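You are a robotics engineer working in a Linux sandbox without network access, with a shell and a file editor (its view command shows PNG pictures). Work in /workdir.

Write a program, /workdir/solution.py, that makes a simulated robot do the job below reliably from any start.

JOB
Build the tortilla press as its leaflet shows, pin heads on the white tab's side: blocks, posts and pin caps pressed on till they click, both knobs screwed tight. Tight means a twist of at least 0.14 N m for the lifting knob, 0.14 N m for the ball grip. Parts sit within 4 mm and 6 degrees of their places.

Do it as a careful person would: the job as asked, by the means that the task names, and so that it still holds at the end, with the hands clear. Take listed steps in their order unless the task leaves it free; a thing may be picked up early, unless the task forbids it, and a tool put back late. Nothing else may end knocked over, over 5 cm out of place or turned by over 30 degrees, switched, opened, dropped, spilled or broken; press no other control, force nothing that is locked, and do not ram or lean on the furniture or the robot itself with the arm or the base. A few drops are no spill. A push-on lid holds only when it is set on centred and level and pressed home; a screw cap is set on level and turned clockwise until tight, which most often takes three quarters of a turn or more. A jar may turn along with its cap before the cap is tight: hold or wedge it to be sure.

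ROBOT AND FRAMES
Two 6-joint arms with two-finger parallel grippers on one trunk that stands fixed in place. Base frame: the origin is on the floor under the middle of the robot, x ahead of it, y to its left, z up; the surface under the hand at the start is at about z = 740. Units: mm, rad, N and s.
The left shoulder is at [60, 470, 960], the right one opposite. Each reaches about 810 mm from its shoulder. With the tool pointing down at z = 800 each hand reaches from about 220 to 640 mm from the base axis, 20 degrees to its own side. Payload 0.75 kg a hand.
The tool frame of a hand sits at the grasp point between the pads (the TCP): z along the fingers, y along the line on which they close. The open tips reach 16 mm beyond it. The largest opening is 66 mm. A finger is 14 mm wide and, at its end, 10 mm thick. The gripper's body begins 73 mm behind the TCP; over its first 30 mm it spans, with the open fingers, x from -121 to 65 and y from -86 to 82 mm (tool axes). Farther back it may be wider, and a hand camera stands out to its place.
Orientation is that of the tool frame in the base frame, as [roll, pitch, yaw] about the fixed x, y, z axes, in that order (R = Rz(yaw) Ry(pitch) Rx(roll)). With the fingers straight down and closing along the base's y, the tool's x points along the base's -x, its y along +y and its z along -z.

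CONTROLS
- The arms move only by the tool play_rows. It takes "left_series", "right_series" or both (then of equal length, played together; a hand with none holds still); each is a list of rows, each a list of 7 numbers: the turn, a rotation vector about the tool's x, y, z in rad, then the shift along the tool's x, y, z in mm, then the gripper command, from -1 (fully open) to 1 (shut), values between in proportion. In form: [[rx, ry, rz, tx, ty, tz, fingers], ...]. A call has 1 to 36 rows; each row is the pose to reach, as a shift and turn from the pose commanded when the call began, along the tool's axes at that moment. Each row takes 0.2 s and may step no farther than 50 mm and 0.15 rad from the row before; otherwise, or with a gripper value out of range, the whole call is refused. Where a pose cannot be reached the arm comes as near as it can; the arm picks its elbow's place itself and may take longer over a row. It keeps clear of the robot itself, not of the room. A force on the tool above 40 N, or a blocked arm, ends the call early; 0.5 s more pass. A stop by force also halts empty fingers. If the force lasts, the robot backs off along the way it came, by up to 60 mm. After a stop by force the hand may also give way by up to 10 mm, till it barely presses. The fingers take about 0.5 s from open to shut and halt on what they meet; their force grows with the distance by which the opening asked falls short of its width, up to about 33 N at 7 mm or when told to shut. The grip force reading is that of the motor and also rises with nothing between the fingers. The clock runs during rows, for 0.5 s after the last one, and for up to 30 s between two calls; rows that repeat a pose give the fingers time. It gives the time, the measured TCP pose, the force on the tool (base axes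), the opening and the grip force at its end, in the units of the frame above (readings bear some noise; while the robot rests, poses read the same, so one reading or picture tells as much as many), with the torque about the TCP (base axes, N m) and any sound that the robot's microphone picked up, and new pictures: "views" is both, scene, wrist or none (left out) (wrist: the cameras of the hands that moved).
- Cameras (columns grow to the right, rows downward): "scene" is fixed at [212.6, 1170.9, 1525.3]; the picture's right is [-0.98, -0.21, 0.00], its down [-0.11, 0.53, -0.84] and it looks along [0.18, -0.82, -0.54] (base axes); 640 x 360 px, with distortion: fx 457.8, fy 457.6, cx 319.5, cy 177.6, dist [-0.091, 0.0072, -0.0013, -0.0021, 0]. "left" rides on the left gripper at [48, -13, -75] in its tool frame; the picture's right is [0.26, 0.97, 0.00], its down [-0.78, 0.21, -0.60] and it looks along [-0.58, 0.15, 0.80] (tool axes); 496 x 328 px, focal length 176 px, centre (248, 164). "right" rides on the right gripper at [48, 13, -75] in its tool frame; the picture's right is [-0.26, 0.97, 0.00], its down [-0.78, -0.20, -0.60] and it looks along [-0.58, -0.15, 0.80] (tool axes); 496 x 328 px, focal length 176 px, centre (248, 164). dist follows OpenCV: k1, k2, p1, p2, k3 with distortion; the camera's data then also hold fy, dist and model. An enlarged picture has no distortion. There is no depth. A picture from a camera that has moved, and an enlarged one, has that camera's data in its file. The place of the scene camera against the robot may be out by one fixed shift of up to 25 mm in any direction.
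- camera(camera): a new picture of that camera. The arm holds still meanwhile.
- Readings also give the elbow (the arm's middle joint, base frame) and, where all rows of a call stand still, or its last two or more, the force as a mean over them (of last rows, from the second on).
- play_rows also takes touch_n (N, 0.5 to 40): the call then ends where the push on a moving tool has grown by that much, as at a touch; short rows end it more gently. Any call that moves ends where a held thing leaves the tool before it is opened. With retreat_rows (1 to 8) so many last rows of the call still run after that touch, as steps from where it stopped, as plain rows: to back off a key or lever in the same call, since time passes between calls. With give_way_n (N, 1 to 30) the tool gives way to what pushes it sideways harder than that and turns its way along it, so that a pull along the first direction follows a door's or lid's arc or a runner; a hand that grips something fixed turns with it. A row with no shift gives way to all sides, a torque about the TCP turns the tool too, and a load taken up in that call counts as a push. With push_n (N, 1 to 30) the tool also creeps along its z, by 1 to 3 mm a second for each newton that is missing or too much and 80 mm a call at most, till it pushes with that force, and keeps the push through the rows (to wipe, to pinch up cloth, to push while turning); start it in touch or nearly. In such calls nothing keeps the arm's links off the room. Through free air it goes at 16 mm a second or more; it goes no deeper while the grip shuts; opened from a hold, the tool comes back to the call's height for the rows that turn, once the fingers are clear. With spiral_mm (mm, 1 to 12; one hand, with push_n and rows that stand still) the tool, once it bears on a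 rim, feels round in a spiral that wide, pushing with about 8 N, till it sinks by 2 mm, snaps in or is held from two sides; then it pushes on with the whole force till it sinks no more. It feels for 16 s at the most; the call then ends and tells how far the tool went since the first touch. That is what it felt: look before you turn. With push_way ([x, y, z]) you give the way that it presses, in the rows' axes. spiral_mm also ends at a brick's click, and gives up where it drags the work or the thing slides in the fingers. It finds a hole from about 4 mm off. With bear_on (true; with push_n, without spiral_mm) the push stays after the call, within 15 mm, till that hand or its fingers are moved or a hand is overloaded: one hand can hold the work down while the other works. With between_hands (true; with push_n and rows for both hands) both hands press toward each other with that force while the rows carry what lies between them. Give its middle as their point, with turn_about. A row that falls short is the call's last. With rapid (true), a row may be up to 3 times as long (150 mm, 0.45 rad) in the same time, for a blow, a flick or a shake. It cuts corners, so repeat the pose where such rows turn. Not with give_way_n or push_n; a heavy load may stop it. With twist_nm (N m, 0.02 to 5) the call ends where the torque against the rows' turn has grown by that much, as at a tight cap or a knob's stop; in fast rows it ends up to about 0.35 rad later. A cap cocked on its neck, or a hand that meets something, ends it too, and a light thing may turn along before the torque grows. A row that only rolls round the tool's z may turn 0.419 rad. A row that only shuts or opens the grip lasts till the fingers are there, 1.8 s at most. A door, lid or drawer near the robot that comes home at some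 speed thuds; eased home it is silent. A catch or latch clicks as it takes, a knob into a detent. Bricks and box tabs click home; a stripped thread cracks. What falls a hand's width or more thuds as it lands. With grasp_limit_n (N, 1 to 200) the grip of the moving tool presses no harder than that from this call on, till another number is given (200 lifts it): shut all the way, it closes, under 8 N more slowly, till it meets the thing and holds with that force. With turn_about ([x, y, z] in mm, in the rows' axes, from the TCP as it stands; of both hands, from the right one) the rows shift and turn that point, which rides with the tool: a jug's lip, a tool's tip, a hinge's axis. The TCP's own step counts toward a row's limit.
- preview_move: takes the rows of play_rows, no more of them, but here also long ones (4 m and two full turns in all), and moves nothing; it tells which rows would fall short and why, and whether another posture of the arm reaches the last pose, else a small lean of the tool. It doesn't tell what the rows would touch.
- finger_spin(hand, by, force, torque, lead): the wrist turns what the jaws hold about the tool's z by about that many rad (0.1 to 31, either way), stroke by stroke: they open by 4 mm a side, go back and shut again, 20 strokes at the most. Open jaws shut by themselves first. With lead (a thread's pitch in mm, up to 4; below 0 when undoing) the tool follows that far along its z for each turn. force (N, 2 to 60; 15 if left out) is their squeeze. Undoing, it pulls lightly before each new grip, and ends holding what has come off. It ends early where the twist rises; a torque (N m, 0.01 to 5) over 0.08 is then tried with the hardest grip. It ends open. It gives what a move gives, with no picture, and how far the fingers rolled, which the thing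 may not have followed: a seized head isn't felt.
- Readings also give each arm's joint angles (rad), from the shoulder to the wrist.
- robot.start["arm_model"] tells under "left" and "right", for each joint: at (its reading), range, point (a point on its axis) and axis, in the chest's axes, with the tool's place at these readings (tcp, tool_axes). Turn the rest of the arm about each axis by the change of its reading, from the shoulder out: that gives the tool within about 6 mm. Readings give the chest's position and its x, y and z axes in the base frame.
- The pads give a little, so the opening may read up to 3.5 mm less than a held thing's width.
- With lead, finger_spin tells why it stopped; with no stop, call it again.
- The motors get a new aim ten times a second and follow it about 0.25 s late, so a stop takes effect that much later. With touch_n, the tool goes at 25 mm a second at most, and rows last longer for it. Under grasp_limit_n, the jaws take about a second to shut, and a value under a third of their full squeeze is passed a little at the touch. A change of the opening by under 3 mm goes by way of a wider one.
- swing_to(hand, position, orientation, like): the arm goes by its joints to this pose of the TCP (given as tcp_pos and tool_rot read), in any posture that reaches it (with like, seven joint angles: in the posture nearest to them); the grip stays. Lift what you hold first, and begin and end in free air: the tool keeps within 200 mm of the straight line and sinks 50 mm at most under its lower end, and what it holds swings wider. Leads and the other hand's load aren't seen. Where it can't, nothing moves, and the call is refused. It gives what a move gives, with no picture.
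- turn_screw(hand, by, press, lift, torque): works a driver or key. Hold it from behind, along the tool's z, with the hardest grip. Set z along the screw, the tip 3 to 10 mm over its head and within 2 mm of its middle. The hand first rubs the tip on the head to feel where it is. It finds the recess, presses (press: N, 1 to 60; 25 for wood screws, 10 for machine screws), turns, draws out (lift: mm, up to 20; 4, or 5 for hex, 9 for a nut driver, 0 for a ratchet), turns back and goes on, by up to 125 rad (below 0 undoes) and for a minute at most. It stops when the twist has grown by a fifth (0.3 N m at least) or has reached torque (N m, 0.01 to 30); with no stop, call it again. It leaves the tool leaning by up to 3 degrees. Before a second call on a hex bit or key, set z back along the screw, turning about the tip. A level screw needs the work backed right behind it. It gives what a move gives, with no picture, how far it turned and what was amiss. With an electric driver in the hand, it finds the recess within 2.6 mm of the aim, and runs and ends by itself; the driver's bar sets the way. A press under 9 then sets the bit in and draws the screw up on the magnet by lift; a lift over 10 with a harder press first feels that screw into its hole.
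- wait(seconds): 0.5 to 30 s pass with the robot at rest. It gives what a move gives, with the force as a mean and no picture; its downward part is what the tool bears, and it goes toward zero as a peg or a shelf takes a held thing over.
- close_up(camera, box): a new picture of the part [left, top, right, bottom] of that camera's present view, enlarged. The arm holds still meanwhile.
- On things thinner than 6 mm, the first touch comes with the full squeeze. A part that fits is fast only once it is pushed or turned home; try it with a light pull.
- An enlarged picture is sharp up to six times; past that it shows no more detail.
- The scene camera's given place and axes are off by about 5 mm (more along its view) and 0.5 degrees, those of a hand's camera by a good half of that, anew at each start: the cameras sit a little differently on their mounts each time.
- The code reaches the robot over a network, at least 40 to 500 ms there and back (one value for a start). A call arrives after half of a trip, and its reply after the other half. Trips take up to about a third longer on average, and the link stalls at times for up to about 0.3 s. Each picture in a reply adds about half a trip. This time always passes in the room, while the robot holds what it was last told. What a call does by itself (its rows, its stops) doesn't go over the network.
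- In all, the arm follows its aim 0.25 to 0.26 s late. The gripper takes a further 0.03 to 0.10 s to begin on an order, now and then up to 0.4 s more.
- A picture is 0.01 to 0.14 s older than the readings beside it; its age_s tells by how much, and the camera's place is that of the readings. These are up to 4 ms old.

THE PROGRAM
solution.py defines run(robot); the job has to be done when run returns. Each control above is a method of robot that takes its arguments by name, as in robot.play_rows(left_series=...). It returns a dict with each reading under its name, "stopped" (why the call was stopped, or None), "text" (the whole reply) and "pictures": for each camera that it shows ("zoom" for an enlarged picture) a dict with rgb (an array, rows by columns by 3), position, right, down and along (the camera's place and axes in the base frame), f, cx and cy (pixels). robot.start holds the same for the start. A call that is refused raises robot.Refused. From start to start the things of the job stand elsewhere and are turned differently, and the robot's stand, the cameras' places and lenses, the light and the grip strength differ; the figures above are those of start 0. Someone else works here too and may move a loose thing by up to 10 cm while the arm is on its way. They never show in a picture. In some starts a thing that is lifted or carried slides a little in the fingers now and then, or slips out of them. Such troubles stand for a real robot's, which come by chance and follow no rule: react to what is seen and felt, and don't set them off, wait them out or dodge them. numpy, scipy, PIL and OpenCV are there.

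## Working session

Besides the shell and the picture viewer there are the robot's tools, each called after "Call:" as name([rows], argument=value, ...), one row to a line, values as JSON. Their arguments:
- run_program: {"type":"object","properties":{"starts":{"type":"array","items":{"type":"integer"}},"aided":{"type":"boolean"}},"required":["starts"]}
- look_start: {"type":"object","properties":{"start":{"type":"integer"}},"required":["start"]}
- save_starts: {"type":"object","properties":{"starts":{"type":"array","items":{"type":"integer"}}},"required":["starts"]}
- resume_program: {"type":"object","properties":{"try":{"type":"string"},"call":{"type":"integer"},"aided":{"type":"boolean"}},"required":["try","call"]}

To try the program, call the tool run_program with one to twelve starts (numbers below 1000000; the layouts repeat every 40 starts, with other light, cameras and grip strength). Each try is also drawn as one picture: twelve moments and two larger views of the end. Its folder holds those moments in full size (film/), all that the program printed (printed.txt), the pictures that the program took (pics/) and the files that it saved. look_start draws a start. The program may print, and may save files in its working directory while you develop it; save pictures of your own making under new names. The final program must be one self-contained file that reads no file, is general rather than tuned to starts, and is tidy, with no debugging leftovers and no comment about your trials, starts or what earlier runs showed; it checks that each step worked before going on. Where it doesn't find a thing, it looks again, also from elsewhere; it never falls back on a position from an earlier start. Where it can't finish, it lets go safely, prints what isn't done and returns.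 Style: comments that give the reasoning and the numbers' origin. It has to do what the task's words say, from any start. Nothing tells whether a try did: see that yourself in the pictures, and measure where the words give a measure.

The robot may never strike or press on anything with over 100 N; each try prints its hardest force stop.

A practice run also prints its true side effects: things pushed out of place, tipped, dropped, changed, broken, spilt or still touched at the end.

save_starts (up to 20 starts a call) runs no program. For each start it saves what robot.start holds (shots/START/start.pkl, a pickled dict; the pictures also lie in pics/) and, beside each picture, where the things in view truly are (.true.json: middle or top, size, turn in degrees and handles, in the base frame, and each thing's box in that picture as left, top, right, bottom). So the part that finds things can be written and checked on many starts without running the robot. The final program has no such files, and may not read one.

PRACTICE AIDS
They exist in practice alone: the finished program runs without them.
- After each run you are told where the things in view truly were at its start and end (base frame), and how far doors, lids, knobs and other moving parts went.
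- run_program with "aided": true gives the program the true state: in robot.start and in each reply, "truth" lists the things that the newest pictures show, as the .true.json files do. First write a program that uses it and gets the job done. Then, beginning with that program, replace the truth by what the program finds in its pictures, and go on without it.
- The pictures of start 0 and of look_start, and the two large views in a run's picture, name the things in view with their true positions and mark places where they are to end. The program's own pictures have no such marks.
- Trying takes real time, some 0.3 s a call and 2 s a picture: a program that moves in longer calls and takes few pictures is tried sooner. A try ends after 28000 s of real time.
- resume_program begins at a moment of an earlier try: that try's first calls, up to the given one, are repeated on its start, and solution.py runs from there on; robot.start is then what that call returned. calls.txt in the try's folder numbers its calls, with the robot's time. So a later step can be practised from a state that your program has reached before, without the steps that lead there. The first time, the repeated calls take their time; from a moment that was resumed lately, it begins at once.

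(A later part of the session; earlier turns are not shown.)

```bash
cd /workdir; cat src/e_arm.py
```

```text
# ----------------------------------------------------------------------------------------------
# The arms
# ----------------------------------------------------------------------------------------------
# Lengths from the robot's arm model: shoulder to elbow, elbow to wrist, wrist to TCP.
UPPER_ARM, FOREARM, WRIST = np.array([59.55, 0.0, 300.0]), 300.0, 199.8
JOINTS = [0, 1, 3, 4, 5, 6]          # the readings' third angle is always 0
# Measured in free motion: how far each joint gives way (rad for each N m).
GIVE = np.array([14, 8, 7, 17, 17, 65]) / 1000
OPEN = 66.0
# The robot's own stand reaches this far ahead and this high (probed with preview_move, plus 12 mm).
STAND = (180.0, 858.0)
HAND_CORNERS = np.vstack([piece.corners for piece in HAND_BODY])


class Trouble(Exception):
    """A step didn't work out; it may be tried again. lost is a thing that has to be looked for."""

    def __init__(self, what, lost=None):
        super().__init__(what)
        self.lost = lost


def about_y(angle):
    c, s = np.cos(angle), np.sin(angle)
    return np.array([[c, 0, s], [0, 1, 0], [-s, 0, c]])


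def about_z(angle):
    c, s = np.cos(angle), np.sin(angle)
    return np.array([[c, -s, 0], [s, c, 0], [0, 0, 1]])


class Posture:
    def __init__(self, arm, q):
        waist = about_z(-arm.sign * q[0])
        self.upper = waist @ about_y(q[1])
        self.fore = waist @ about_y(q[1] + q[2])
        rolled = self.fore @ about_z(-arm.sign * q[3])
        R = rolled @ about_y(q[4]) @ about_z(-arm.sign * q[5])
        self.elbow = arm.shoulder + self.upper @ UPPER_ARM
        self.wrist = self.elbow + FOREARM * self.fore[:, 2]
        self.tool = frame(R, self.wrist + WRIST * R[:, 2])
        self.axes = np.array([-arm.sign * Z, waist[:, 1], waist[:, 1], -arm.sign * self.fore[:, 2],
                              rolled[:, 1], -arm.sign * R[:, 2]])
        self.pivots = np.array([arm.shoulder] * 2 + [self.elbow] + [self.wrist] * 3)

    def rates(self, point):
        """The shift of a point on the hand, and the hand's turn, for a turn of each joint."""
        return np.vstack([np.cross(self.axes, point - self.pivots).T, self.axes.T])

    def torques(self, point, force, torque=(0, 0, 0)):
        return self.rates(point).T @ np.r_[np.asarray(force) / 1000, torque]

    def sag(self):
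        """How far each command must lie from its joint to bear the arm's weight (fitted to the
        readings in many postures)."""
        links = np.array([self.upper[:, 2], self.fore[:, 2], self.tool[:3, 2]])
        weights = [[0, 0, 0], [15.5, 12, 3.8], [0, 9.5, 2.4], [0, 0, 7], [0, 0, 6], [0, 0, 0]]
        return np.sum(self.axes @ np.cross(links, Z).T * weights, 1) / 1000

    def friction(self):
        """How far each joint trails its command as it moves; the shoulder does so more under load."""
        return np.array([3, 7.7 + 340 * abs(self.sag()[1]), 7.5, 3, 3.5, 3]) / 1000


class Arm:
    """Joint angles here are always those that the motors read; poses are the true ones, as far
    as the pictures have told the difference."""

    def __init__(self, link, belief, side, start):
        self.link, self.side, self.sign = link, side, 1 if side == "left" else -1
        self.shoulder = np.round(start["chest position"]) + (60, 470 * self.sign, 0)
        self.q, self.opening = None, OPEN
        # The part in the fingers, the same if the arm bears it, and how and how wide it is held.
        self.held = self.load = self.hold = self.width = None
        self.zero = Offset(belief, np.zeros(6), np.diag(np.array([1, 1, 1, 2.5, 2.5, 2.5]) * DEG) ** 2)
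        self.flex = Offset(belief, [0, -0.42, -0.44, 0, 0, 0], np.diag([0, 0.25, 0.27, 0.6, 0.5, 0]) ** 2)
        self.drift = Offset(belief, np.zeros(6), spread_of(0.8, 0.25))
        self.read(start)
        self.lens = Picture(start["pictures"][side])
        self.tint = np.zeros(2)
        self.read_mount = inv(Posture(self, self.q).tool) @ self.lens.read
        self.mount = Offset(belief, self.read_mount, spread_of(2.5, 0.3))
        self.command, self.ways, self.trims = self.felt_command, np.ones(6, int), np.zeros((2, 6))

    # Where the arm is
    def angles(self, tool):
        """The joint angles that give a pose (or each of an array of them), with the elbow up and the
        wrist bent down. Out of reach, the elbow's angle says so by being straight."""
        x, y, z = np.moveaxis(tool[..., :3, 3] - WRIST * tool[..., :3, 2] - self.shoulder, -1, 0)
        upper, out = np.linalg.norm(UPPER_ARM), np.hypot(x, y)
        bend = np.arccos(np.clip((out ** 2 + z ** 2 - upper ** 2 - FOREARM ** 2) / (2 * upper * FOREARM), -1, 1))
        lean = np.arctan2(out, z) - np.arctan2(FOREARM * np.sin(bend), upper + FOREARM * np.cos(bend))
        crank, heading = np.arctan2(UPPER_ARM[0], UPPER_ARM[2]), np.arctan2(y, x)
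        c, s, cos, sin = np.cos(heading), np.sin(heading), np.cos(lean + bend), np.sin(lean + bend)
        fore = np.stack([c * cos, s * cos, -sin, -s, c, 0 * c, c * sin, s * sin, cos], -1)
        R = fore.reshape(x.shape + (3, 3)) @ tool[..., :3, :3]
        return np.stack([-self.sign * heading, lean - crank, bend + crank,
                         -self.sign * np.arctan2(R[..., 1, 2], R[..., 0, 2]), np.arccos(np.clip(R[..., 2, 2], -1, 1)),
                         -self.sign * np.arctan2(R[..., 2, 1], -R[..., 2, 0])], -1)

    def sag(self, q, force=(0, 0, 0)):
        """As Posture.sag, with the load's weight and a force that the TCP exerts."""
        posture, weight = Posture(self, q), WEIGHTS.get(self.load.kind, 0) if self.load else 0
        return posture.sag() + GIVE * posture.torques(posture.tool[:3, 3], force + weight * Z)

    def true_posture(self, q):
        return Posture(self, q + self.zero.value + self.flex.value * self.sag(q))

    def pose_at(self, q):
        return nudged(self.true_posture(q).tool, self.drift.value)

    def solve(self, tool):
        q = self.angles(tool @ inv(nudged(np.eye(4), self.drift.value))) - self.zero.value
        return q - self.flex.value * self.sag(q)

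    def effort(self, tool):
        """How awkward a pose is: 0 is easy, infinite is out of reach. Near a straight elbow or wrist
        the joints must go far for a small step of the hand, and friction spoils the aim."""
        _, _, elbow, twist, bend, roll = np.moveaxis(self.angles(tool) - self.zero.value, -1, 0)
        room = np.stack([elbow - 0.42, 1.9 - abs(twist), bend - 0.2, 2.1 - bend, 2.95 - abs(roll)], -1)
        cost = np.clip(1 - room / [0.55, 1.0, 0.4, 0.2, 0.3], 0, 1) ** 2 @ [3, 1, 1, 1, 1]
        x, z = (tool[..., k, :3] @ HAND_CORNERS.T + tool[..., k, 3:] for k in (0, 2))
        free = (tool[..., 0, 3] > 205) & ((x > STAND[0]) | (z > STAND[1])).all(-1)
        return np.where(free & (room.min(-1) > 0), cost, np.inf)[()]

    @property
    def pose(self):
        return self.pose_at(self.q)

    @property
    def eye(self):
        return self.pose @ self.mount.value

    def known(self):
        posture = self.true_posture(self.q)
        rates = np.kron(np.eye(2), posture.tool[:3, :3].T) @ posture.rates(posture.tool[:3, 3])
        return self.pose, rates @ self.zero.rates + rates * self.sag(self.q) @ self.flex.rates + self.drift.rates

    def known_eye(self):
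        return self.mount.upon(*self.known())

    def read(self, reply):
        def value(name):
            return reply[f"{self.side}_{name}"]

        roll, pitch, yaw = value("tool_rot")
        tool = frame(rot(yaw * Z) @ rot(pitch * Y) @ rot(roll * X), value("tcp_pos"))
        self.arrive(self.angles(tool))
        self.gap = value("finger_gap")
        self.force = np.array(reply.get(f"{self.side}_mean force", value("wrist_force")), float)
        self.twist = -float(np.dot(value("torque"), tool[:3, 2]))
        # The forces are reckoned from the motors, so they tell how far off the command lies.
        posture = Posture(self, self.q)
        self.strain = GIVE * posture.torques(posture.wrist, self.force, value("torque"))
        self.felt_command = Posture(self, self.q + posture.sag() - self.strain).tool

    def arrive(self, q):
        """The error that the joints' zeros and flex don't explain changes over about 150 mm."""
        if self.q is not None:
            way = difference(Posture(self, self.q).tool, Posture(self, q).tool)
            keep = np.exp(-(np.linalg.norm(way[:3]) + 150 * np.linalg.norm(way[3:])) / 150)
            self.drift.value *= keep
            self.drift.loosen((1 - keep ** 2) * spread_of(0.8, 0.25), keep)
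        self.q = q

    # Moving
    def lead(self, q, force=(0, 0, 0)):
        """The joints' commands that bring them to these angles, with a force at the TCP. Each is
        led by its friction in the way that it is going, and by what has been learnt about that way."""
        return q + self.sag(q, force) + (2 * self.ways - 1) * Posture(self, q).friction() + self.trims[self.ways, range(6)]

    def commands(self, path):
        poses, before = [], self.q
        for q in path:
            self.ways, before = np.where(np.abs(q - before) > 0.0004, q > before, self.ways), q
            poses.append(Posture(self, self.lead(q)).tool)
        return poses

    def rows(self, poses):
        """The poses, with more put in wherever a step is longer than a row may be."""
        steps, before = [], self.command
        for pose in poses:
            way = own_difference(before, pose)
            limit = 0.41 if np.abs(way[:5]).max() < 1e-6 else 0.145
            count = int(max(np.linalg.norm(way[:3]) / 48, np.linalg.norm(way[3:]) / limit)) + 1
            steps += [between(before, pose, (k + 1) / count) for k in range(count)]
            before = pose
        return steps

    def series(self, poses):
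        ways = [own_difference(self.command, pose) for pose in poses]
        return [[*map(float, way[3:]), *map(float, way[:3]), float(1 - 2 * self.opening / OPEN)] for way in ways]

    def play(self, poses, **options):
        """Goes through commanded poses."""
        while poses:
            poses = self.rows(poses)
            now, poses = poses[:36], poses[36:]
            self.link.play({self: now}, **options)

    def follow(self, path):
        self.play(self.commands(path))

    def line(self, goal, speed=150.0, ease=True, start=None):
        """Joint angles for a straight way to a pose, slow at its end; speed in mm a second."""
        start = self.pose if start is None else start
        way = difference(start, goal)
        length = max(np.linalg.norm(way[:3]), 200 * np.linalg.norm(way[3:]), 1e-6)
        left, step = [0.0], 1.5 if ease else speed / 5
        while left[-1] + step < length:
            left.append(left[-1] + step)
            step = min(2 * step, speed / 5)
        return [self.solve(between(goal, start, rest / length)) for rest in left[::-1]]

    def miss(self, goal, point):
        """How far a point of the hand (in its own axes) is from where the goal has it, and the turn."""
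        return difference(self.pose @ shift(*point), goal @ shift(*point))

    def close_in(self, goal, way, within, point=(0, 0, 0), tries=8):
        """Brings a point of the hand within so many mm of a goal, from which it will go on along a way.
        The joints stick and slip by 2 to 4 mrad, so small corrections fail. But a slow run-up
        from the same side ends in much the same place each time, and that can be trimmed."""
        q = self.solve(goal)
        back = self.solve(moved(goal, -3 * way)) - q
        self.ways = np.where(np.abs(back) > 0.0005, back < 0, self.ways)
        back -= (2 * self.ways - 1) * (2 * Posture(self, q).friction() + 0.009)
        trims = self.trims.copy()
        for count in range(tries):
            aim = self.lead(q)
            self.play([Posture(self, aim + share * back).tool for share in (0.6, 1, 0.7, 0.4, 0.2, 0.1, 0, 0)])
            # Friction alone may show as 15 N, or hold a joint back by 12 mrad more than usual, but not both.
            if np.linalg.norm(self.force) > 15 and np.abs(self.trims[self.ways, range(6)] + q - self.q).max() > 0.012:
                self.trims = trims
                raise Trouble("something is in the hand's way")
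            self.learn(q, 0.35 if count else 0.7)
            miss = self.miss(goal, point)
            along = miss[:3] @ way
            if max(np.linalg.norm(miss[:3] - along * way), abs(along) / 2.5, 40 * np.linalg.norm(miss[3:])) < within:
                return

    def learn(self, q, share):
        """The joints should have come to these angles. Most of the miss holds for either way."""
        step = share * np.clip(q - self.q, -0.02, 0.02)
        self.trims += 0.75 * step
        self.trims[self.ways, range(6)] += 0.25 * step

    def glide(self, goal, speed=60.0):
        """Straight on to a pose. Joints that have hardly any way to go are left as they stick."""
        path = self.line(goal, speed)
        way = path[-1] - self.solve(frame(goal[:3, :3], self.pose[:3, 3]))
        way = np.where(np.abs(path[-1] - self.q) > 0.02, path[-1] - self.q, way)
        self.ways = np.where(np.abs(way) > 0.008, way > 0, self.ways)
        self.play([Posture(self, self.lead(q)).tool for q in path + path[-1:]])

    def leaning(self, goal, force, yielding=False):
        """Commands that lean on what holds the hand at a goal. They are worked out joint by joint,
        so that the force has no part that would shove the work sideways. A yielding hand only
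        stands against the force: it is not helped over its own friction."""
        q = self.solve(goal)
        aim = q + self.sag(q, force) + self.trims.mean(0) if yielding else self.lead(q, force)
        return [Posture(self, q).tool for q in np.linspace(self.angles(self.command), aim, 6)[[1, 2, 3, 4, 5, 5, 5]]]

    def set_fingers(self, opening, rows=2, **options):
        self.opening = float(np.clip(opening, 0, OPEN))
        self.play([self.command] * rows, **options)

    # Looking
    def shoot(self, points=None, margin=0.0, finest=0.2):
        """A picture of these points of the room with a margin round them, or of the whole view.
        It is not enlarged beyond finest mm to a pixel."""
        size = np.array([self.lens.width, self.lens.height], float)
        middle, share = size / 2, 1.0
        if points is not None:
            seen = apply(inv(self.eye), points)
            pixels, depth = self.lens.project(seen), np.maximum(seen[:, 2:], 30)
            room = 1.2 * margin * self.lens.f / depth
            low, high = np.clip((pixels - room).min(0), 0, size), np.clip((pixels + room).max(0), 0, size)
            share = np.clip(max(*(high - low) / size, finest * self.lens.f / np.median(depth)), 1 / 6, 1)
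            middle = np.clip((low + high) / 2, share * size / 2, size - share * size / 2)
        return self.enlarge(middle - share * size / 2, share)

    def enlarge(self, corner, share):
        size = np.array([self.lens.width, self.lens.height], float)
        corners = np.r_[corner, corner + share * size].clip(0, np.r_[size, size])
        reply = self.link.call("close_up", camera=self.side, box=[float(v) for v in corners])
        picture = Picture(reply["pictures"]["zoom"], self.tint)
        self.arrive(self.angles(picture.read @ inv(self.read_mount)))
        return picture


class Link:
    """Calls the robot and hands the readings to both arms. It also keeps count of the sounds:
    a part snaps as it clicks home, and pops if it comes loose again."""

    def __init__(self, robot):
        self.robot, self.arms, self.reply, self.clicked, self.cracked = robot, [], robot.start, 0, False

    def call(self, control, **arguments):
        self.reply = getattr(self.robot, control)(**arguments)
        sounds = " ".join(line for line in self.reply["text"].splitlines() if line.startswith("heard"))
        self.clicked += sounds.count("snap") - sounds.count("pop")
        self.cracked |= "crack" in sounds
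        if "clock" in self.reply:
            for arm in self.arms:
                arm.read(self.reply)
        return self.reply

    def play(self, moves, **options):
        """One call of rows, for one arm or both."""
        series = {f"{arm.side}_series": arm.series(poses) for arm, poses in moves.items()}
        stopped = self.call("play_rows", **series, **options)["stopped"]
        for arm, poses in moves.items():
            # After a stop the robot takes the measured pose for its command.
            arm.command = Posture(arm, arm.q).tool if stopped else poses[-1]
        for arm in self.arms:
            if arm.held and arm.gap < arm.width - 6:
                part = arm.held
                part.ride_on(None)
                arm.held = arm.load = None
                raise Trouble(f"the {part.kind} slipped out of the fingers", lost=part)
        if stopped and not ("twist_nm" in options and "torque" in stopped):
            raise Trouble(f"the arm was stopped: {stopped}")
```

```bash
cd /workdir; cat src/f_world.py src/g_plan.py
```

```text
# ----------------------------------------------------------------------------------------------
# The room: what is in the way, and what the cameras see of it
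# ----------------------------------------------------------------------------------------------
EDGES = (250.0, -255.0)   # the table's near and right edges
FOREARM_SHAPE = Shape([box((-35, 35), (-35, 35), (-30, FOREARM))], margin=5)


def gap_between(shape, pose, others, enough):
    """The clearance between a shape and others, or enough."""
    points = apply(pose, shape.skin)
    low, high = points.min(0), points.max(0)
    for other, other_pose in others:
        middle = apply(other_pose, other.middle)
        if enough > 0 and np.linalg.norm(middle - middle.clip(low, high)) < other.reach + enough:
            enough = other.distance(apply(inv(other_pose), points), enough)
            enough = shape.distance(apply(inv(pose) @ other_pose, other.skin), enough)
    return enough


def nearest(shape, pose, others, enough):
    """The same, with the table among the others."""
    return gap_between(shape, pose, others, min(enough, (shape.skin @ pose[2, :3]).min() + pose[2, 3] - TABLE))


def least_support(kind):
    """True fits have a support of 0.65 and more, false ones up to 0.55. Steel shows its edges less well."""
    return 0.4 if kind in PIN_LENGTH else 0.58


class World:
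    def __init__(self, robot):
        self.link, self.belief, self.things = Link(robot), Belief(), []
        self.arms = self.link.arms = [Arm(self.link, self.belief, side, robot.start) for side in ("left", "right")]

    def other(self, arm):
        return self.arms[arm is self.arms[0]]

    def all(self, kind):
        return [thing for thing in self.things if thing.kind == kind]

    # Moving about
    def obstacles(self, arm=None, skip=()):
        found = [(thing.shape, thing.pose) for thing in self.things if thing not in skip and not (arm and thing is arm.load)]
        if arm:
            other = self.other(arm)
            posture = other.true_posture(other.q)
            found += [(hand(round(other.gap)), other.pose), (FOREARM_SHAPE, frame(posture.fore, posture.elbow))]
        return found

    def tops(self, skip):
        """A function that tells how high the things within 20 mm of points stand. Beyond the
        table's edges nothing can be put down."""
        image = np.full((300, 200), TABLE, np.float32)
        pieces = [apply(pose, piece.corners) for shape, pose in self.obstacles(skip=skip) for piece in shape.pieces]
        for corners in sorted(pieces, key=lambda corners: corners[:, 2].max()):
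            outline = cv2.convexHull(np.round((corners[:, :2] - (100, -500)) / 4).astype(np.int32))
            cv2.fillConvexPoly(image, outline, float(corners[:, 2].max()))
        image = cv2.dilate(image, cv2.getStructuringElement(cv2.MORPH_ELLIPSE, (11, 11)))

        def tops(points, edges=True):
            cells = np.round((points[..., :2] - (100, -500)) / 4).astype(int).clip(0, (199, 299))
            off = edges & (points[..., :2] < np.add(EDGES, 15)).any(-1)
            return np.where(off, np.inf, image[cells[..., 1], cells[..., 0]])

        return tops

    def clearance(self, arm, tools, enough, skip=()):
        """How near the hand and its load come to anything in these poses, or enough."""
        obstacles = self.obstacles(arm, skip)
        for tool in tools:
            enough = nearest(hand(round(max(arm.gap, arm.opening))), tool, obstacles, enough)
            if arm.load:
                enough = nearest(arm.load.shape, tool @ arm.load.place.value, obstacles, enough)
        return enough

    def travel(self, arm, goal):
        """Up, across by the joints, and down; no higher than is needed to pass 20 mm clear of
        everything, so that a part that slips has no long fall."""
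        def raised(pose, height):
            if height <= pose[2, 3]:
                return pose
            pose = moved(pose, (height - pose[2, 3]) * Z)
            for _ in range(12):
                if arm.angles(pose)[2] < 0.45:
                    pose = moved(pose, 8 * unit((arm.shoulder - pose[:3, 3]) * [1, 1, 0]))
            return pose

        start = arm.pose
        lowest = min(start[2, 3], goal[2, 3])
        for height in np.arange(lowest, max(lowest + 1, TABLE + 300), 20):
            first, last = raised(start, height), raised(goal, height)
            a, b = arm.solve(first), arm.solve(last)
            coarse = [arm.pose_at(q) for q in np.linspace(a, b, 9)]
            steps = np.array([difference(*pair) for pair in zip(coarse, coarse[1:])]).reshape(8, 2, 3)
            count = int(8 * (np.linalg.norm(steps, axis=2) / [44, 0.135]).max()) + 1
            if self.clearance(arm, [arm.pose_at(q) for q in np.linspace(a, b, 2 * count + 1)], 20) >= 20:
                break
        path = [arm.q] + ([] if first is start else arm.line(first, 200, ease=False))
        path += list(np.linspace(a, b, count + 1)[1:])
        path += [] if last is goal else arm.line(goal, 200, ease=False, start=last)
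        # Shorter steps at the end, so that the arm doesn't swing past the goal.
        arm.follow(path[1:-1] + [path[-2] + share * (path[-1] - path[-2]) for share in (0.6, 0.9, 1.0)])

    def park(self, arm):
        goal = frame(DOWN, (330, 440 * arm.sign, TABLE + 270))
        if np.linalg.norm(arm.pose[:3, 3] - goal[:3, 3]) > 50:
            self.travel(arm, goal)

    # Seeing
    def blockers(self, arm, thing):
        back = inv(arm.eye)
        others = self.obstacles(arm, [thing])
        if arm.load not in (None, thing):
            others.append((arm.load.shape, arm.load.pose))
        return [(fingers(round(arm.gap)), inv(arm.mount.value))] + [(shape, back @ pose) for shape, pose in others]

    def expect(self, arm, thing):
        """Where a thing should be in the camera's frame, the rates, and how sure that is."""
        guess, rates = relative(arm.known_eye(), thing.known())
        return guess, rates, self.belief.spread(rates) + spread_of(0.05, 0.02)

    def frame_up(self, arm, thing, start=None):
        """A picture of what can be seen of a thing."""
        guess, _, spread = self.expect(arm, thing)
        if start is not None:
            guess, spread = inv(arm.eye) @ start, spread_of(1, 1)
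        outline = Outline(arm.lens, thing.shape, guess, self.blockers(arm, thing), spacing=2)
        points = apply(arm.eye @ guess, outline.points if len(outline.points) > 3 else thing.shape.corners)
        return arm.shoot(points, 4 + 2.5 * np.sqrt(np.trace(spread[:3, :3]) / 2))

    def see(self, arm, thing, start=None):
        """Finds a thing near where it is expected, or near a start, and learns from it."""
        picture = self.frame_up(arm, thing, start)
        guess, rates, spread = self.expect(arm, thing)
        fit = Fit([picture], thing.shape, guess, spread, self.blockers(arm, thing), start if start is None else inv(arm.eye) @ start)
        found = fit.support >= least_support(thing.kind) and fit.surprise < 5.5
        if found:
            self.belief.settle(rates, spread, own_difference(guess, fit.pose), fit.spread)
        return found

    def best_of(self, arm, thing, shape, picture, guesses):
        """Of several (pose in the room, spread) guesses for a thing, the one that fits best: its
        support, its index and its fitted pose. A few edges fit anywhere, so they count for less."""
        back, blockers = inv(arm.eye), self.blockers(arm, thing)
        fits = [Fit([picture], shape, back @ pose, spread, blockers) for pose, spread in guesses]
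        supports = [fit.support * min(fit.count / 40, 1) * (fit.surprise < 5.5) for fit in fits]
        best = int(np.argmax(supports))
        return supports[best], best, arm.eye @ fits[best].pose

    def in_sight(self, arm, thing):
        """How many mm of a thing's edges the camera should see."""
        outline = Outline(arm.lens, thing.shape, self.expect(arm, thing)[0], self.blockers(arm, thing), most=2000)
        return np.sum(4 / outline.scale)

    def find_fingers(self, arm):
        """The fingertips in the picture tell how the camera sits on the hand."""
        shape = fingers(round(arm.gap))
        picture = arm.shoot(apply(arm.pose, [(0, side * (arm.gap / 2 + 8), 8) for side in (1, -1)]), 12)
        guess, rates = relative(arm.known_eye(), arm.known())
        spread = self.belief.spread(rates) + spread_of(0.3, 0.1)
        fit = Fit([picture], shape, guess, spread)
        if fit.support > 0.6:
            self.belief.settle(rates, spread, own_difference(guess, fit.pose), fit.spread)
        return fit.support > 0.6

    def viewpoints(self, arm, target, distance, leans=(0, 25), aims=(8, 24)):
        """Poses of the hand that show a point in the open part of its picture, with their effort.
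        lean is the tool's angle from upright, aim the angle between the line of sight and the tool."""
        views = []
        for yaw, lean, aim in itertools.product(range(0, 360, 30), leans, aims):
            R = rot(yaw * DEG * Z) @ DOWN @ rot(-lean * DEG * Y)
            sight = unit([-np.sin(aim * DEG), -0.1 * np.sign(arm.mount.value[1, 3]), np.cos(aim * DEG)])
            tool = frame(R, target - R @ (arm.mount.value[:3, 3] + distance * sight))
            if np.isfinite(arm.effort(tool)):
                views.append((arm.effort(tool), tool))
        return sorted(views, key=lambda view: view[0])
# ----------------------------------------------------------------------------------------------
# Ways to hold the parts, and the choice among them
# ----------------------------------------------------------------------------------------------
PINCH = 10.0     # the pads take a part about this far along the fingers from the TCP
RELAY = 1.5      # what a stop on the way costs, in the measure of Arm.effort


class Grip:
    """The tool's pose in a part's frame. The fingers close along one of the part's axes. They come
    down along another, leaning by some degrees, till their lowest corner is level with a point."""

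    def __init__(self, point, closing, up, lean, width, room=12.0, cost=0.0):
        R = np.array([np.cross(closing, -up), closing, -up]).T @ rot(-lean * DEG * Y)
        corner = (16 - PINCH) * np.cos(lean * DEG) + 7 * abs(np.sin(lean * DEG))
        self.pose = frame(R, point + corner * up - PINCH * R[:, 2])
        self.width, self.opening, self.cost = width, min(width + room, OPEN), cost
        self.up, self.square = up, self

    def slanted(self, degrees):
        """The same grip with the hand leaning sideways, for a part that is out of reach otherwise.
        The part tips as the pads shut, and ends in the square grip."""
        grip = copy.copy(self)
        along = unit(np.cross(self.pose[:3, 1], self.up))
        pinch = apply(self.pose, PINCH * Z)
        lift = (self.opening / 2 + 10) * abs(np.sin(degrees * DEG)) - 1.5
        grip.pose = shift(*(pinch + lift * self.up)) @ turn(degrees * DEG * along) @ shift(*-pinch) @ self.pose
        grip.cost = self.cost + abs(degrees) / 8
        return grip


def grips_of(kind):
    """The grips with which a part can be fitted."""
    ways = {"block": [(8 * Z, Y, Z, 16), (8 * Z, X, Z, 40)],
            "post": [(32 * Z, Y, Z, 16), (48 * Z, Y, Z, 16, 12, 0.2), (32 * Z, X, Z, 40)],
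            "disc": [((0, -89, 6.5), Y, Z, 15), ((0, -89, 5), X, Z, 22, 12, 1.0)],
            "plate": [((-4, 0, 23), Y, Z, 30)],
            "lever": [((30, 0, 4), Y, Z, 20), ((-10, 0, 4), Y, Z, 20, 12, 0.5), ((-50, 0, 4), Y, Z, 20, 12, 2.0)],
            "long pin": [((0, 6, -8), X, -Y, 17, 8)],
            "short pin": [((0, 6, -8), X, -Y, 17, 8)],
            "cap": [((0, 3, 11), X, -Y, 16, 8)],
            "knob": [(6 * Z, Y, Z, 24.5)],
            "ball": [(16 * Z, Y, Z, 30)]}[kind]
    sides = (1,) if kind in ("block", "post", "knob", "ball") else (1, -1)
    grips = [Grip(point, side * closing, up, lean, *more) for point, closing, up, *more in ways for side in sides
             for lean in (0, 12, 24, 34, 42, -12, -24, -34)]
    # The camera looks towards the tool's -x, where it should see the end that has to go in.
    ahead, cost = {"plate": (-X, 1.0), "lever": (X, 1.0), "long pin": (Z, 6.0), "short pin": (Z, 6.0)}.get(kind, (X, 0))
    for grip in grips:
        grip.cost += cost * (grip.pose[:3, 0] @ ahead > 0)
    return grips


def spare_grips(kind):
    """Grips that only move a part on the table: on a pin's shank, on the lever's ends, and from all
    round on what may have fallen over. Over a table the hand can lean by 50 degrees to the camera's
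    side and by 40 to the other, which is just a quarter turn. The fingertips stay 3 mm inside the
    part's faces, so that it can be set down on any of them."""
    if kind in ("lever", *PIN_LENGTH):
        ways = [(x * X + 4 * Z, Y, Z, 20) for x in (70, -75)] if kind == "lever" else [((0, 3.5, 27), X, -Y, 8)]
        return [Grip(point, side * closing, up, lean, width, cost=3.0) for point, closing, up, width in ways
                for side in (1, -1) for lean in (0, 24, 42, -24)]
    middle, halves = {"block": (13 * Z, (20, 8, 13)), "post": (38 * Z, (20, 8, 27)), "knob": (10 * Z, (12.25, 12.25, 10)),
                      "ball": (24.5 * Z, (15, 15, 15)), "cap": (7.5 * Z, (8, 8, 7.5))}.get(kind, (None, None))
    grips = []
    for closing in () if middle is None else (X,) if kind in ROUND else (X, Y):
        for quarter, lean in itertools.product(range(4), (0, 20, 40, -20, -40)):
            grip = Grip(middle, closing, rot(quarter * np.pi / 2 * closing) @ Z, lean, 2 * closing @ halves, cost=1.0)
            across, _, along = np.abs(grip.pose[:3, :3].T)
            over = (16 - PINCH) * along + 7 * across - np.array(halves) + 3
            back = max(0, *(over / np.maximum(along, 0.3))[along > 0.3])
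            grip.pose[:3, 3] = middle - (PINCH + back) * grip.pose[:3, 2]
            grips.append(grip)
    return grips


def prods_of(kind):
    """Poses of the shut fingers that bear on a pin's head, or on the top of a block or post."""
    if kind in PIN_LENGTH:
        point, up, out, face = np.array([0, 5, -HEAD]), -Y, -Z, np.vstack([ring(8, 16), ring(4, 8)]) - HEAD * Z
    else:
        point, up, out = SHAPES[kind].pieces[0].high[2] * Z, Z, Z
        face = point + np.array(list(itertools.product(np.linspace(-12, 12, 9), np.linspace(-7, 7, 5), [0])))
    backs, prods = np.arange(-8, 30, 0.5), []
    for yaw, lean in itertools.product(range(0, 360, 30), (0, 14, 28, 42, -14, -28)):
        prod = Grip(point, rot(yaw * DEG * up) @ X, up, lean, 0, 0)
        points = apply(inv(prod.pose), face - backs[:, None, None] * out)
        inside = np.any([(piece.distance(points) < 0).any(1) for piece in hand(0).pieces], 0)
        if inside.any() and backs[inside].max() < 14:
            prod.pose = moved(prod.pose, backs[inside].max() * out)
            prods.append(prod)
    return prods


GRIPS = {kind: grips_of(kind) for kind in SHAPES if kind not in ("base", "rest")}
ALL_GRIPS = {kind: grips + spare_grips(kind) for kind, grips in GRIPS.items()}
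PRODS = {kind: prods_of(kind) for kind in ("block", "post", *PIN_LENGTH)}
# Points on the underside of the hand, no more than 45 mm apart.
UNDERSIDE = np.array([(x, y, z) for xs, ys, z in (((-35, 0, 35), (-86, -43, 0, 43, 86), -73), ((68,), (-28, 0, 28), -68),
                                                  ((-78, -121), (-26, 0, 26), -92), ((-22, 22), (-40, 0, 40), -40),
                                                  ((-121, 38), (0,), -152)) for x in xs for y in ys], float)


def awkward(arm, tools):
    """A leaning tool sees and presses less well, and a slanting grip rolls the part as it shuts."""
    cost = arm.effort(tools) + 2 * (1 + tools[..., 2, 2]) + 6 * tools[..., 2, 1] ** 2
    return np.where((tools[..., 2, 2] < -0.6) & (abs(tools[..., 2, 1]) < 0.6), cost, np.inf)


def lies_well(part):
    return abs(part.pose[2, 2] - LAYS[part.kind][0][2, 2]) < 0.3


class Hold:
    """One hand on a part that stands in some pose."""

    def __init__(self, cost=np.inf, arm=None, grip=None, pose=None):
        self.cost, self.arm, self.grip, self.pose = cost, arm, grip, pose


def cheapest(holds):
    return min(holds, key=lambda hold: hold.cost, default=Hold())


class Planner:
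    def __init__(self, world):
        self.world = world

    def hold(self, arm, part, grip, poses, opening, more=(), before=40 * Z):
        """Of some poses of a part, the one in which an arm holds it best by a grip. The hand must
        also reach a place before it, from which it comes."""
        obstacles, best = self.world.obstacles(skip=[part]) + list(more), Hold()
        costs = awkward(arm, np.array([np.eye(4), shift(*before)])[:, None] @ poses @ grip.pose).max(0) + grip.cost / 2
        for k in np.argsort(costs):
            if costs[k] >= best.cost:
                break
            tools = [moved(poses[k] @ grip.pose, lift * Z) for lift in (0, 25)]
            room = min(nearest(palm(round(opening)), tool, obstacles, 14) for tool in tools)
            cost = costs[k] + ((14 - room) / 6) ** 2
            if room < 4 or cost >= best.cost:
                continue
            room = min(nearest(hand(round(opening)), tool, obstacles, 5) for tool in tools)
            sight = apply(tools[1], arm.mount.value[:3, 3]), apply(poses[k], part.shape.middle)
            hidden = any(shape.hides(apply(inv(pose), sight[1:]), apply(inv(pose), sight[0]))[0] for shape, pose in obstacles)
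            # A fingertip that may graze something is a last resort.
            cost += (5 - room) / 8 + 3 * max(1 - room, 0) + hidden
            if room > -1 and cost < best.cost:
                best = Hold(cost, arm, grip, poses[k])
        return best

    def prod(self, part, pose, arms, more=()):
        """The best way to push on a part with the shut fingers."""
        best = Hold()
        ways = [(awkward(arm, pose @ prod.pose), arm, prod) for arm in arms for prod in PRODS[part.kind]]
        for cost, arm, prod in sorted(ways, key=lambda way: way[0]):
            if cost < best.cost:
                best = cheapest([best, self.hold(arm, part, prod, pose[None], 0, more)])
        if best.arm is None:
            raise Trouble(f"no hand can push the {part.kind}")
        return best

    def takes(self, part):
        poses, arms, grips = likenesses(part.kind, part.pose), self.world.arms, ALL_GRIPS[part.kind]
        takes = [self.hold(arm, part, grip, poses, grip.opening) for arm in arms for grip in grips]
        if cheapest(takes).cost > 1.5 and part.holder is None:
            takes += [self.hold(arm, part, grip.slanted(degrees), poses, grip.opening)
                      for arm in arms for grip in grips for degrees in (12, -12, 22, -22)]
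        return [take for take in takes if take.arm]

    def puts(self, part, goal, before):
        # What is to be screwed on must lie along the wrist's axis.
        goals, grips = likenesses(part.kind, goal), GRIPS[part.kind][:1 if part.kind in ("knob", "ball") else None]
        puts = [self.hold(arm, part, grip, goals, grip.width + 6, before=before) for arm in self.world.arms for grip in grips]
        return [put for put in puts if put.arm]

    def plan(self, part, puts, relay):
        """How to take a part up and how to put it down. Where no hand does well at both its place
        and the goal, it is put down on the way, where the other hand or another grip gets it;
        relay is what that costs. A part that has fallen over may need up to three such stops."""
        takes, ways = self.takes(part), list(itertools.product(self.world.arms, ALL_GRIPS[part.kind]))
        takes = [cheapest(take for take in takes if (take.arm, take.grip.square) == way) for way in ways]
        puts = [cheapest(put for put in puts if (put.arm, put.grip) == way) for way in ways]
        first, last = np.array([take.cost for take in takes]), 2 * np.array([put.cost for put in puts])
        best = np.argmin(first + last)
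        if first[best] + last[best] > first.min() + last.min() + relay:
            lays = LAYS[part.kind][:1 if lies_well(part) else None]
            spots, costs = self.spots(part, lays, [(arm, grip.pose, grip.opening) for arm, grip in ways])
            stop, to_go = costs + [[grip.cost / 2] for _, grip in ways], last
            for _ in range(3):
                onward = stop + (stop + to_go[:, None]).min(0) + relay
                to_go = np.minimum(last, onward.min(1))
            best = np.argmin(first + to_go)
            if to_go[best] < last[best] and np.isfinite(first[best]):
                (arm, grip), poses = ways[best], spots[np.argmin(onward[best])]
                return takes[best], Hold(stop[best].min(), arm, grip, poses[np.argmin(awkward(arm, poses @ grip.pose))]), False
        if np.isinf(first[best] + last[best]):
            raise Trouble(f"no hand can take the {part.kind} to its place")
        return takes[best], puts[best], True

    def spots(self, part, lays, ways):
        """Free places on the table for a part, each as the poses in which it looks the same there,
        and what each way to hold it (arm, tool in the part's frame, opening) costs at each."""
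        tops = self.world.tops(skip=[part])
        places = np.array([(x, y, 0) for x in range(270, 620, 25) for y in range(-240, 480, 25)], float)
        spots, costs = [], []
        for lay in lays:
            alike = inv(lay) @ likenesses(part.kind, lay)
            stands = part.kind in ROUND and abs(lay[2, 2]) > 0.9
            alike = alike[[0, 12]] if part.kind in ROUND and not stands else alike
            turns = [turn(yaw * DEG * Z) @ lay for yaw in range(0, 1 if stands else 360, 20)]
            poses = np.array([moved(pose, place) for pose in turns
                              for place in places[(tops(apply(pose, part.shape.skin[::3]) + places[:, None]) <= TABLE).all(1)]])
            poses = poses.reshape(-1, 1, 4, 4) @ alike
            spots += list(poses)
            # What is dropped near an edge may fall off the table.
            risk = np.clip(1 - (poses[:, 0, :2] @ np.r_[part.shape.middle, 1] - EDGES).min(1) / 120, 0, 1) ** 2
            costs.append([risk + self.costs_at(arm, poses @ tool, opening, tops).min(1) for arm, tool, opening in ways])
        return spots, np.hstack(costs)

    def costs_at(self, arm, tools, opening, tops):
        costs = np.full(tools.shape[:2], np.inf)
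        near = tools[..., 2, 2] < -0.6
        costs[near] = awkward(arm, tools[near])
        near = costs < 3
        points = np.vstack([UNDERSIDE, [(0, side * (opening / 2 + 8), 16) for side in (1, -1)]])
        points = np.swapaxes(tools[near][:, :3, :3] @ points.T + tools[near][:, :3, 3:], 1, 2)
        room = points[..., 2] - tops(points, edges=False)
        body = room[:, :-2].min(1)
        costs[near] += np.where((body > 5) & (room[:, -2:].min(1) > 1), np.clip(1 - body / 30, 0, 1), np.inf)
        return np.where(near, costs, np.inf)

    def slide(self, base, plate, cappings):
        """Where the press has to stand for both hands to work on its pins, and for one to screw
        the ball on; and the hold on the plate's pad that takes it there. None if it stands well."""
        world, start = self.world, base.pose
        steps = np.array([(0, 0, 0), *itertools.product(range(-120, 61, 20), range(-280, 41, 20), range(-90, 91, 15))])
        poses = np.array([moved(start @ turn(yaw * DEG * Z), (x, y, 0)) for x, y, yaw in steps])
        balls = likenesses("ball", LEVER_SEAT @ shift(*LEVER_STUD))[::3] @ GRIPS["ball"][0].pose
        costs = sum(capping.costs(poses).min((1, 2)) for capping in cappings)
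        costs += 2 * np.min([awkward(arm, poses[:, None] @ balls).min(1) for arm in world.arms], 0)
        stay = costs[0]
        takes = sorted(self.takes(plate), key=lambda take: take.cost)[:10]
        holding = np.array([take.cost + awkward(take.arm, poses @ plate.place.value @ take.grip.pose) for take in takes])
        # A turn strains the blocks more than a shift does.
        costs += RELAY + holding.min(0, initial=np.inf) / 2 + np.hypot(*steps.T[:2]) / 250 + np.abs(steps[:, 2]) / 60
        loose = [thing for thing in world.things if thing.root is not base]
        obstacles = [(thing.shape, thing.pose) for thing in loose]
        board = Shape([box((-115, 115), (-75, 75), (0, DECK)), box((-12, 12), (-97, -75), (15, 40))])
        best = (stay, None)
        for k in np.argsort(costs)[:600]:
            if costs[k] >= best[0]:
                break
            take, way = takes[np.argmin(holding[:, k])], [between(start, poses[k], share) for share in np.linspace(0, 1, 9)]
            room = [gap_between(board, pose, obstacles, 12) for pose in way]
            corners = np.array([apply(pose, board.pieces[0].corners)[:, 0] for pose in way])
            if (min(room) < min(12, room[0] - 1) or corners.min() < EDGES[0] - 5 or corners.max() > 610
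                    or np.isinf(take.arm.effort(np.array(way) @ plate.place.value @ take.grip.pose)).any()):
                continue
            base.place.value = poses[k]
            cost = costs[k] + sum(cheapest(self.takes(part)).cost for part in loose if part.kind == "cap") / 2
            base.place.value = start
            if cost < best[0]:
                best = (cost, (take, poses[k]))
        if np.isinf(best[0]):
            raise Trouble("there is no room to slide the press to where both hands reach it")
        return best[1]


class Capping:
    """A pin slides freely in its holes, so one hand has to back its head while the other presses
    the cap on. These are the pairs of poses, on the press, in which the two hands keep clear of
    the press and of each other."""

    def __init__(self, world, base, pin):
        self.arms, self.pin, self.seat = world.arms, pin, CAP_SEATS[pin.kind]
        press = [(thing.shape, inv(base.pose) @ thing.pose) for thing in world.things
                 if thing.root is base and thing is not pin]

        def clear(tool, opening, room):
            return (gap_between(hand(opening), tool, press, room) >= room and gap_between(palm(opening), tool, press, 6) >= 6
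                    and apply(tool, HAND_CORNERS)[:, 2].min() > 5)

        self.holds = [(grip, seat) for seat in likenesses("cap", self.seat)[[0, 1, -1]] for grip in GRIPS["cap"]
                      if clear(seat @ grip.pose, 22, 2)]
        stops = [PIN_SEATS[pin.kind] @ prod.pose for prod in PRODS[pin.kind]]
        self.stops = np.array([tool for tool in stops if clear(tool, 0, 3)])
        self.apart = np.array([[gap_between(hand(0), stop, [(hand(22), seat @ grip.pose)], 9) >= 9 for stop in self.stops]
                               for grip, seat in self.holds])

    def costs(self, poses):
        """For poses of the press: the cost by pose, arm that holds the cap, and hold."""
        costs = np.full((len(poses), 2, len(self.holds)), np.inf)
        for side, arm in enumerate(self.arms):
            backing = np.array([awkward(self.arms[1 - side], poses @ stop) for stop in self.stops])
            for k, (grip, seat) in enumerate(self.holds):
                costs[:, side, k] = 2 * awkward(arm, poses @ seat @ grip.pose) + backing[self.apart[k]].min(0, initial=np.inf)
        return costs

    def puts(self, pose):
        costs = self.costs(pose[None])[0]
        return [Hold(costs[side, k] / 2, arm, grip, pose @ seat) for side, arm in enumerate(self.arms)
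                for k, (grip, seat) in enumerate(self.holds) if np.isfinite(costs[side, k])]
```

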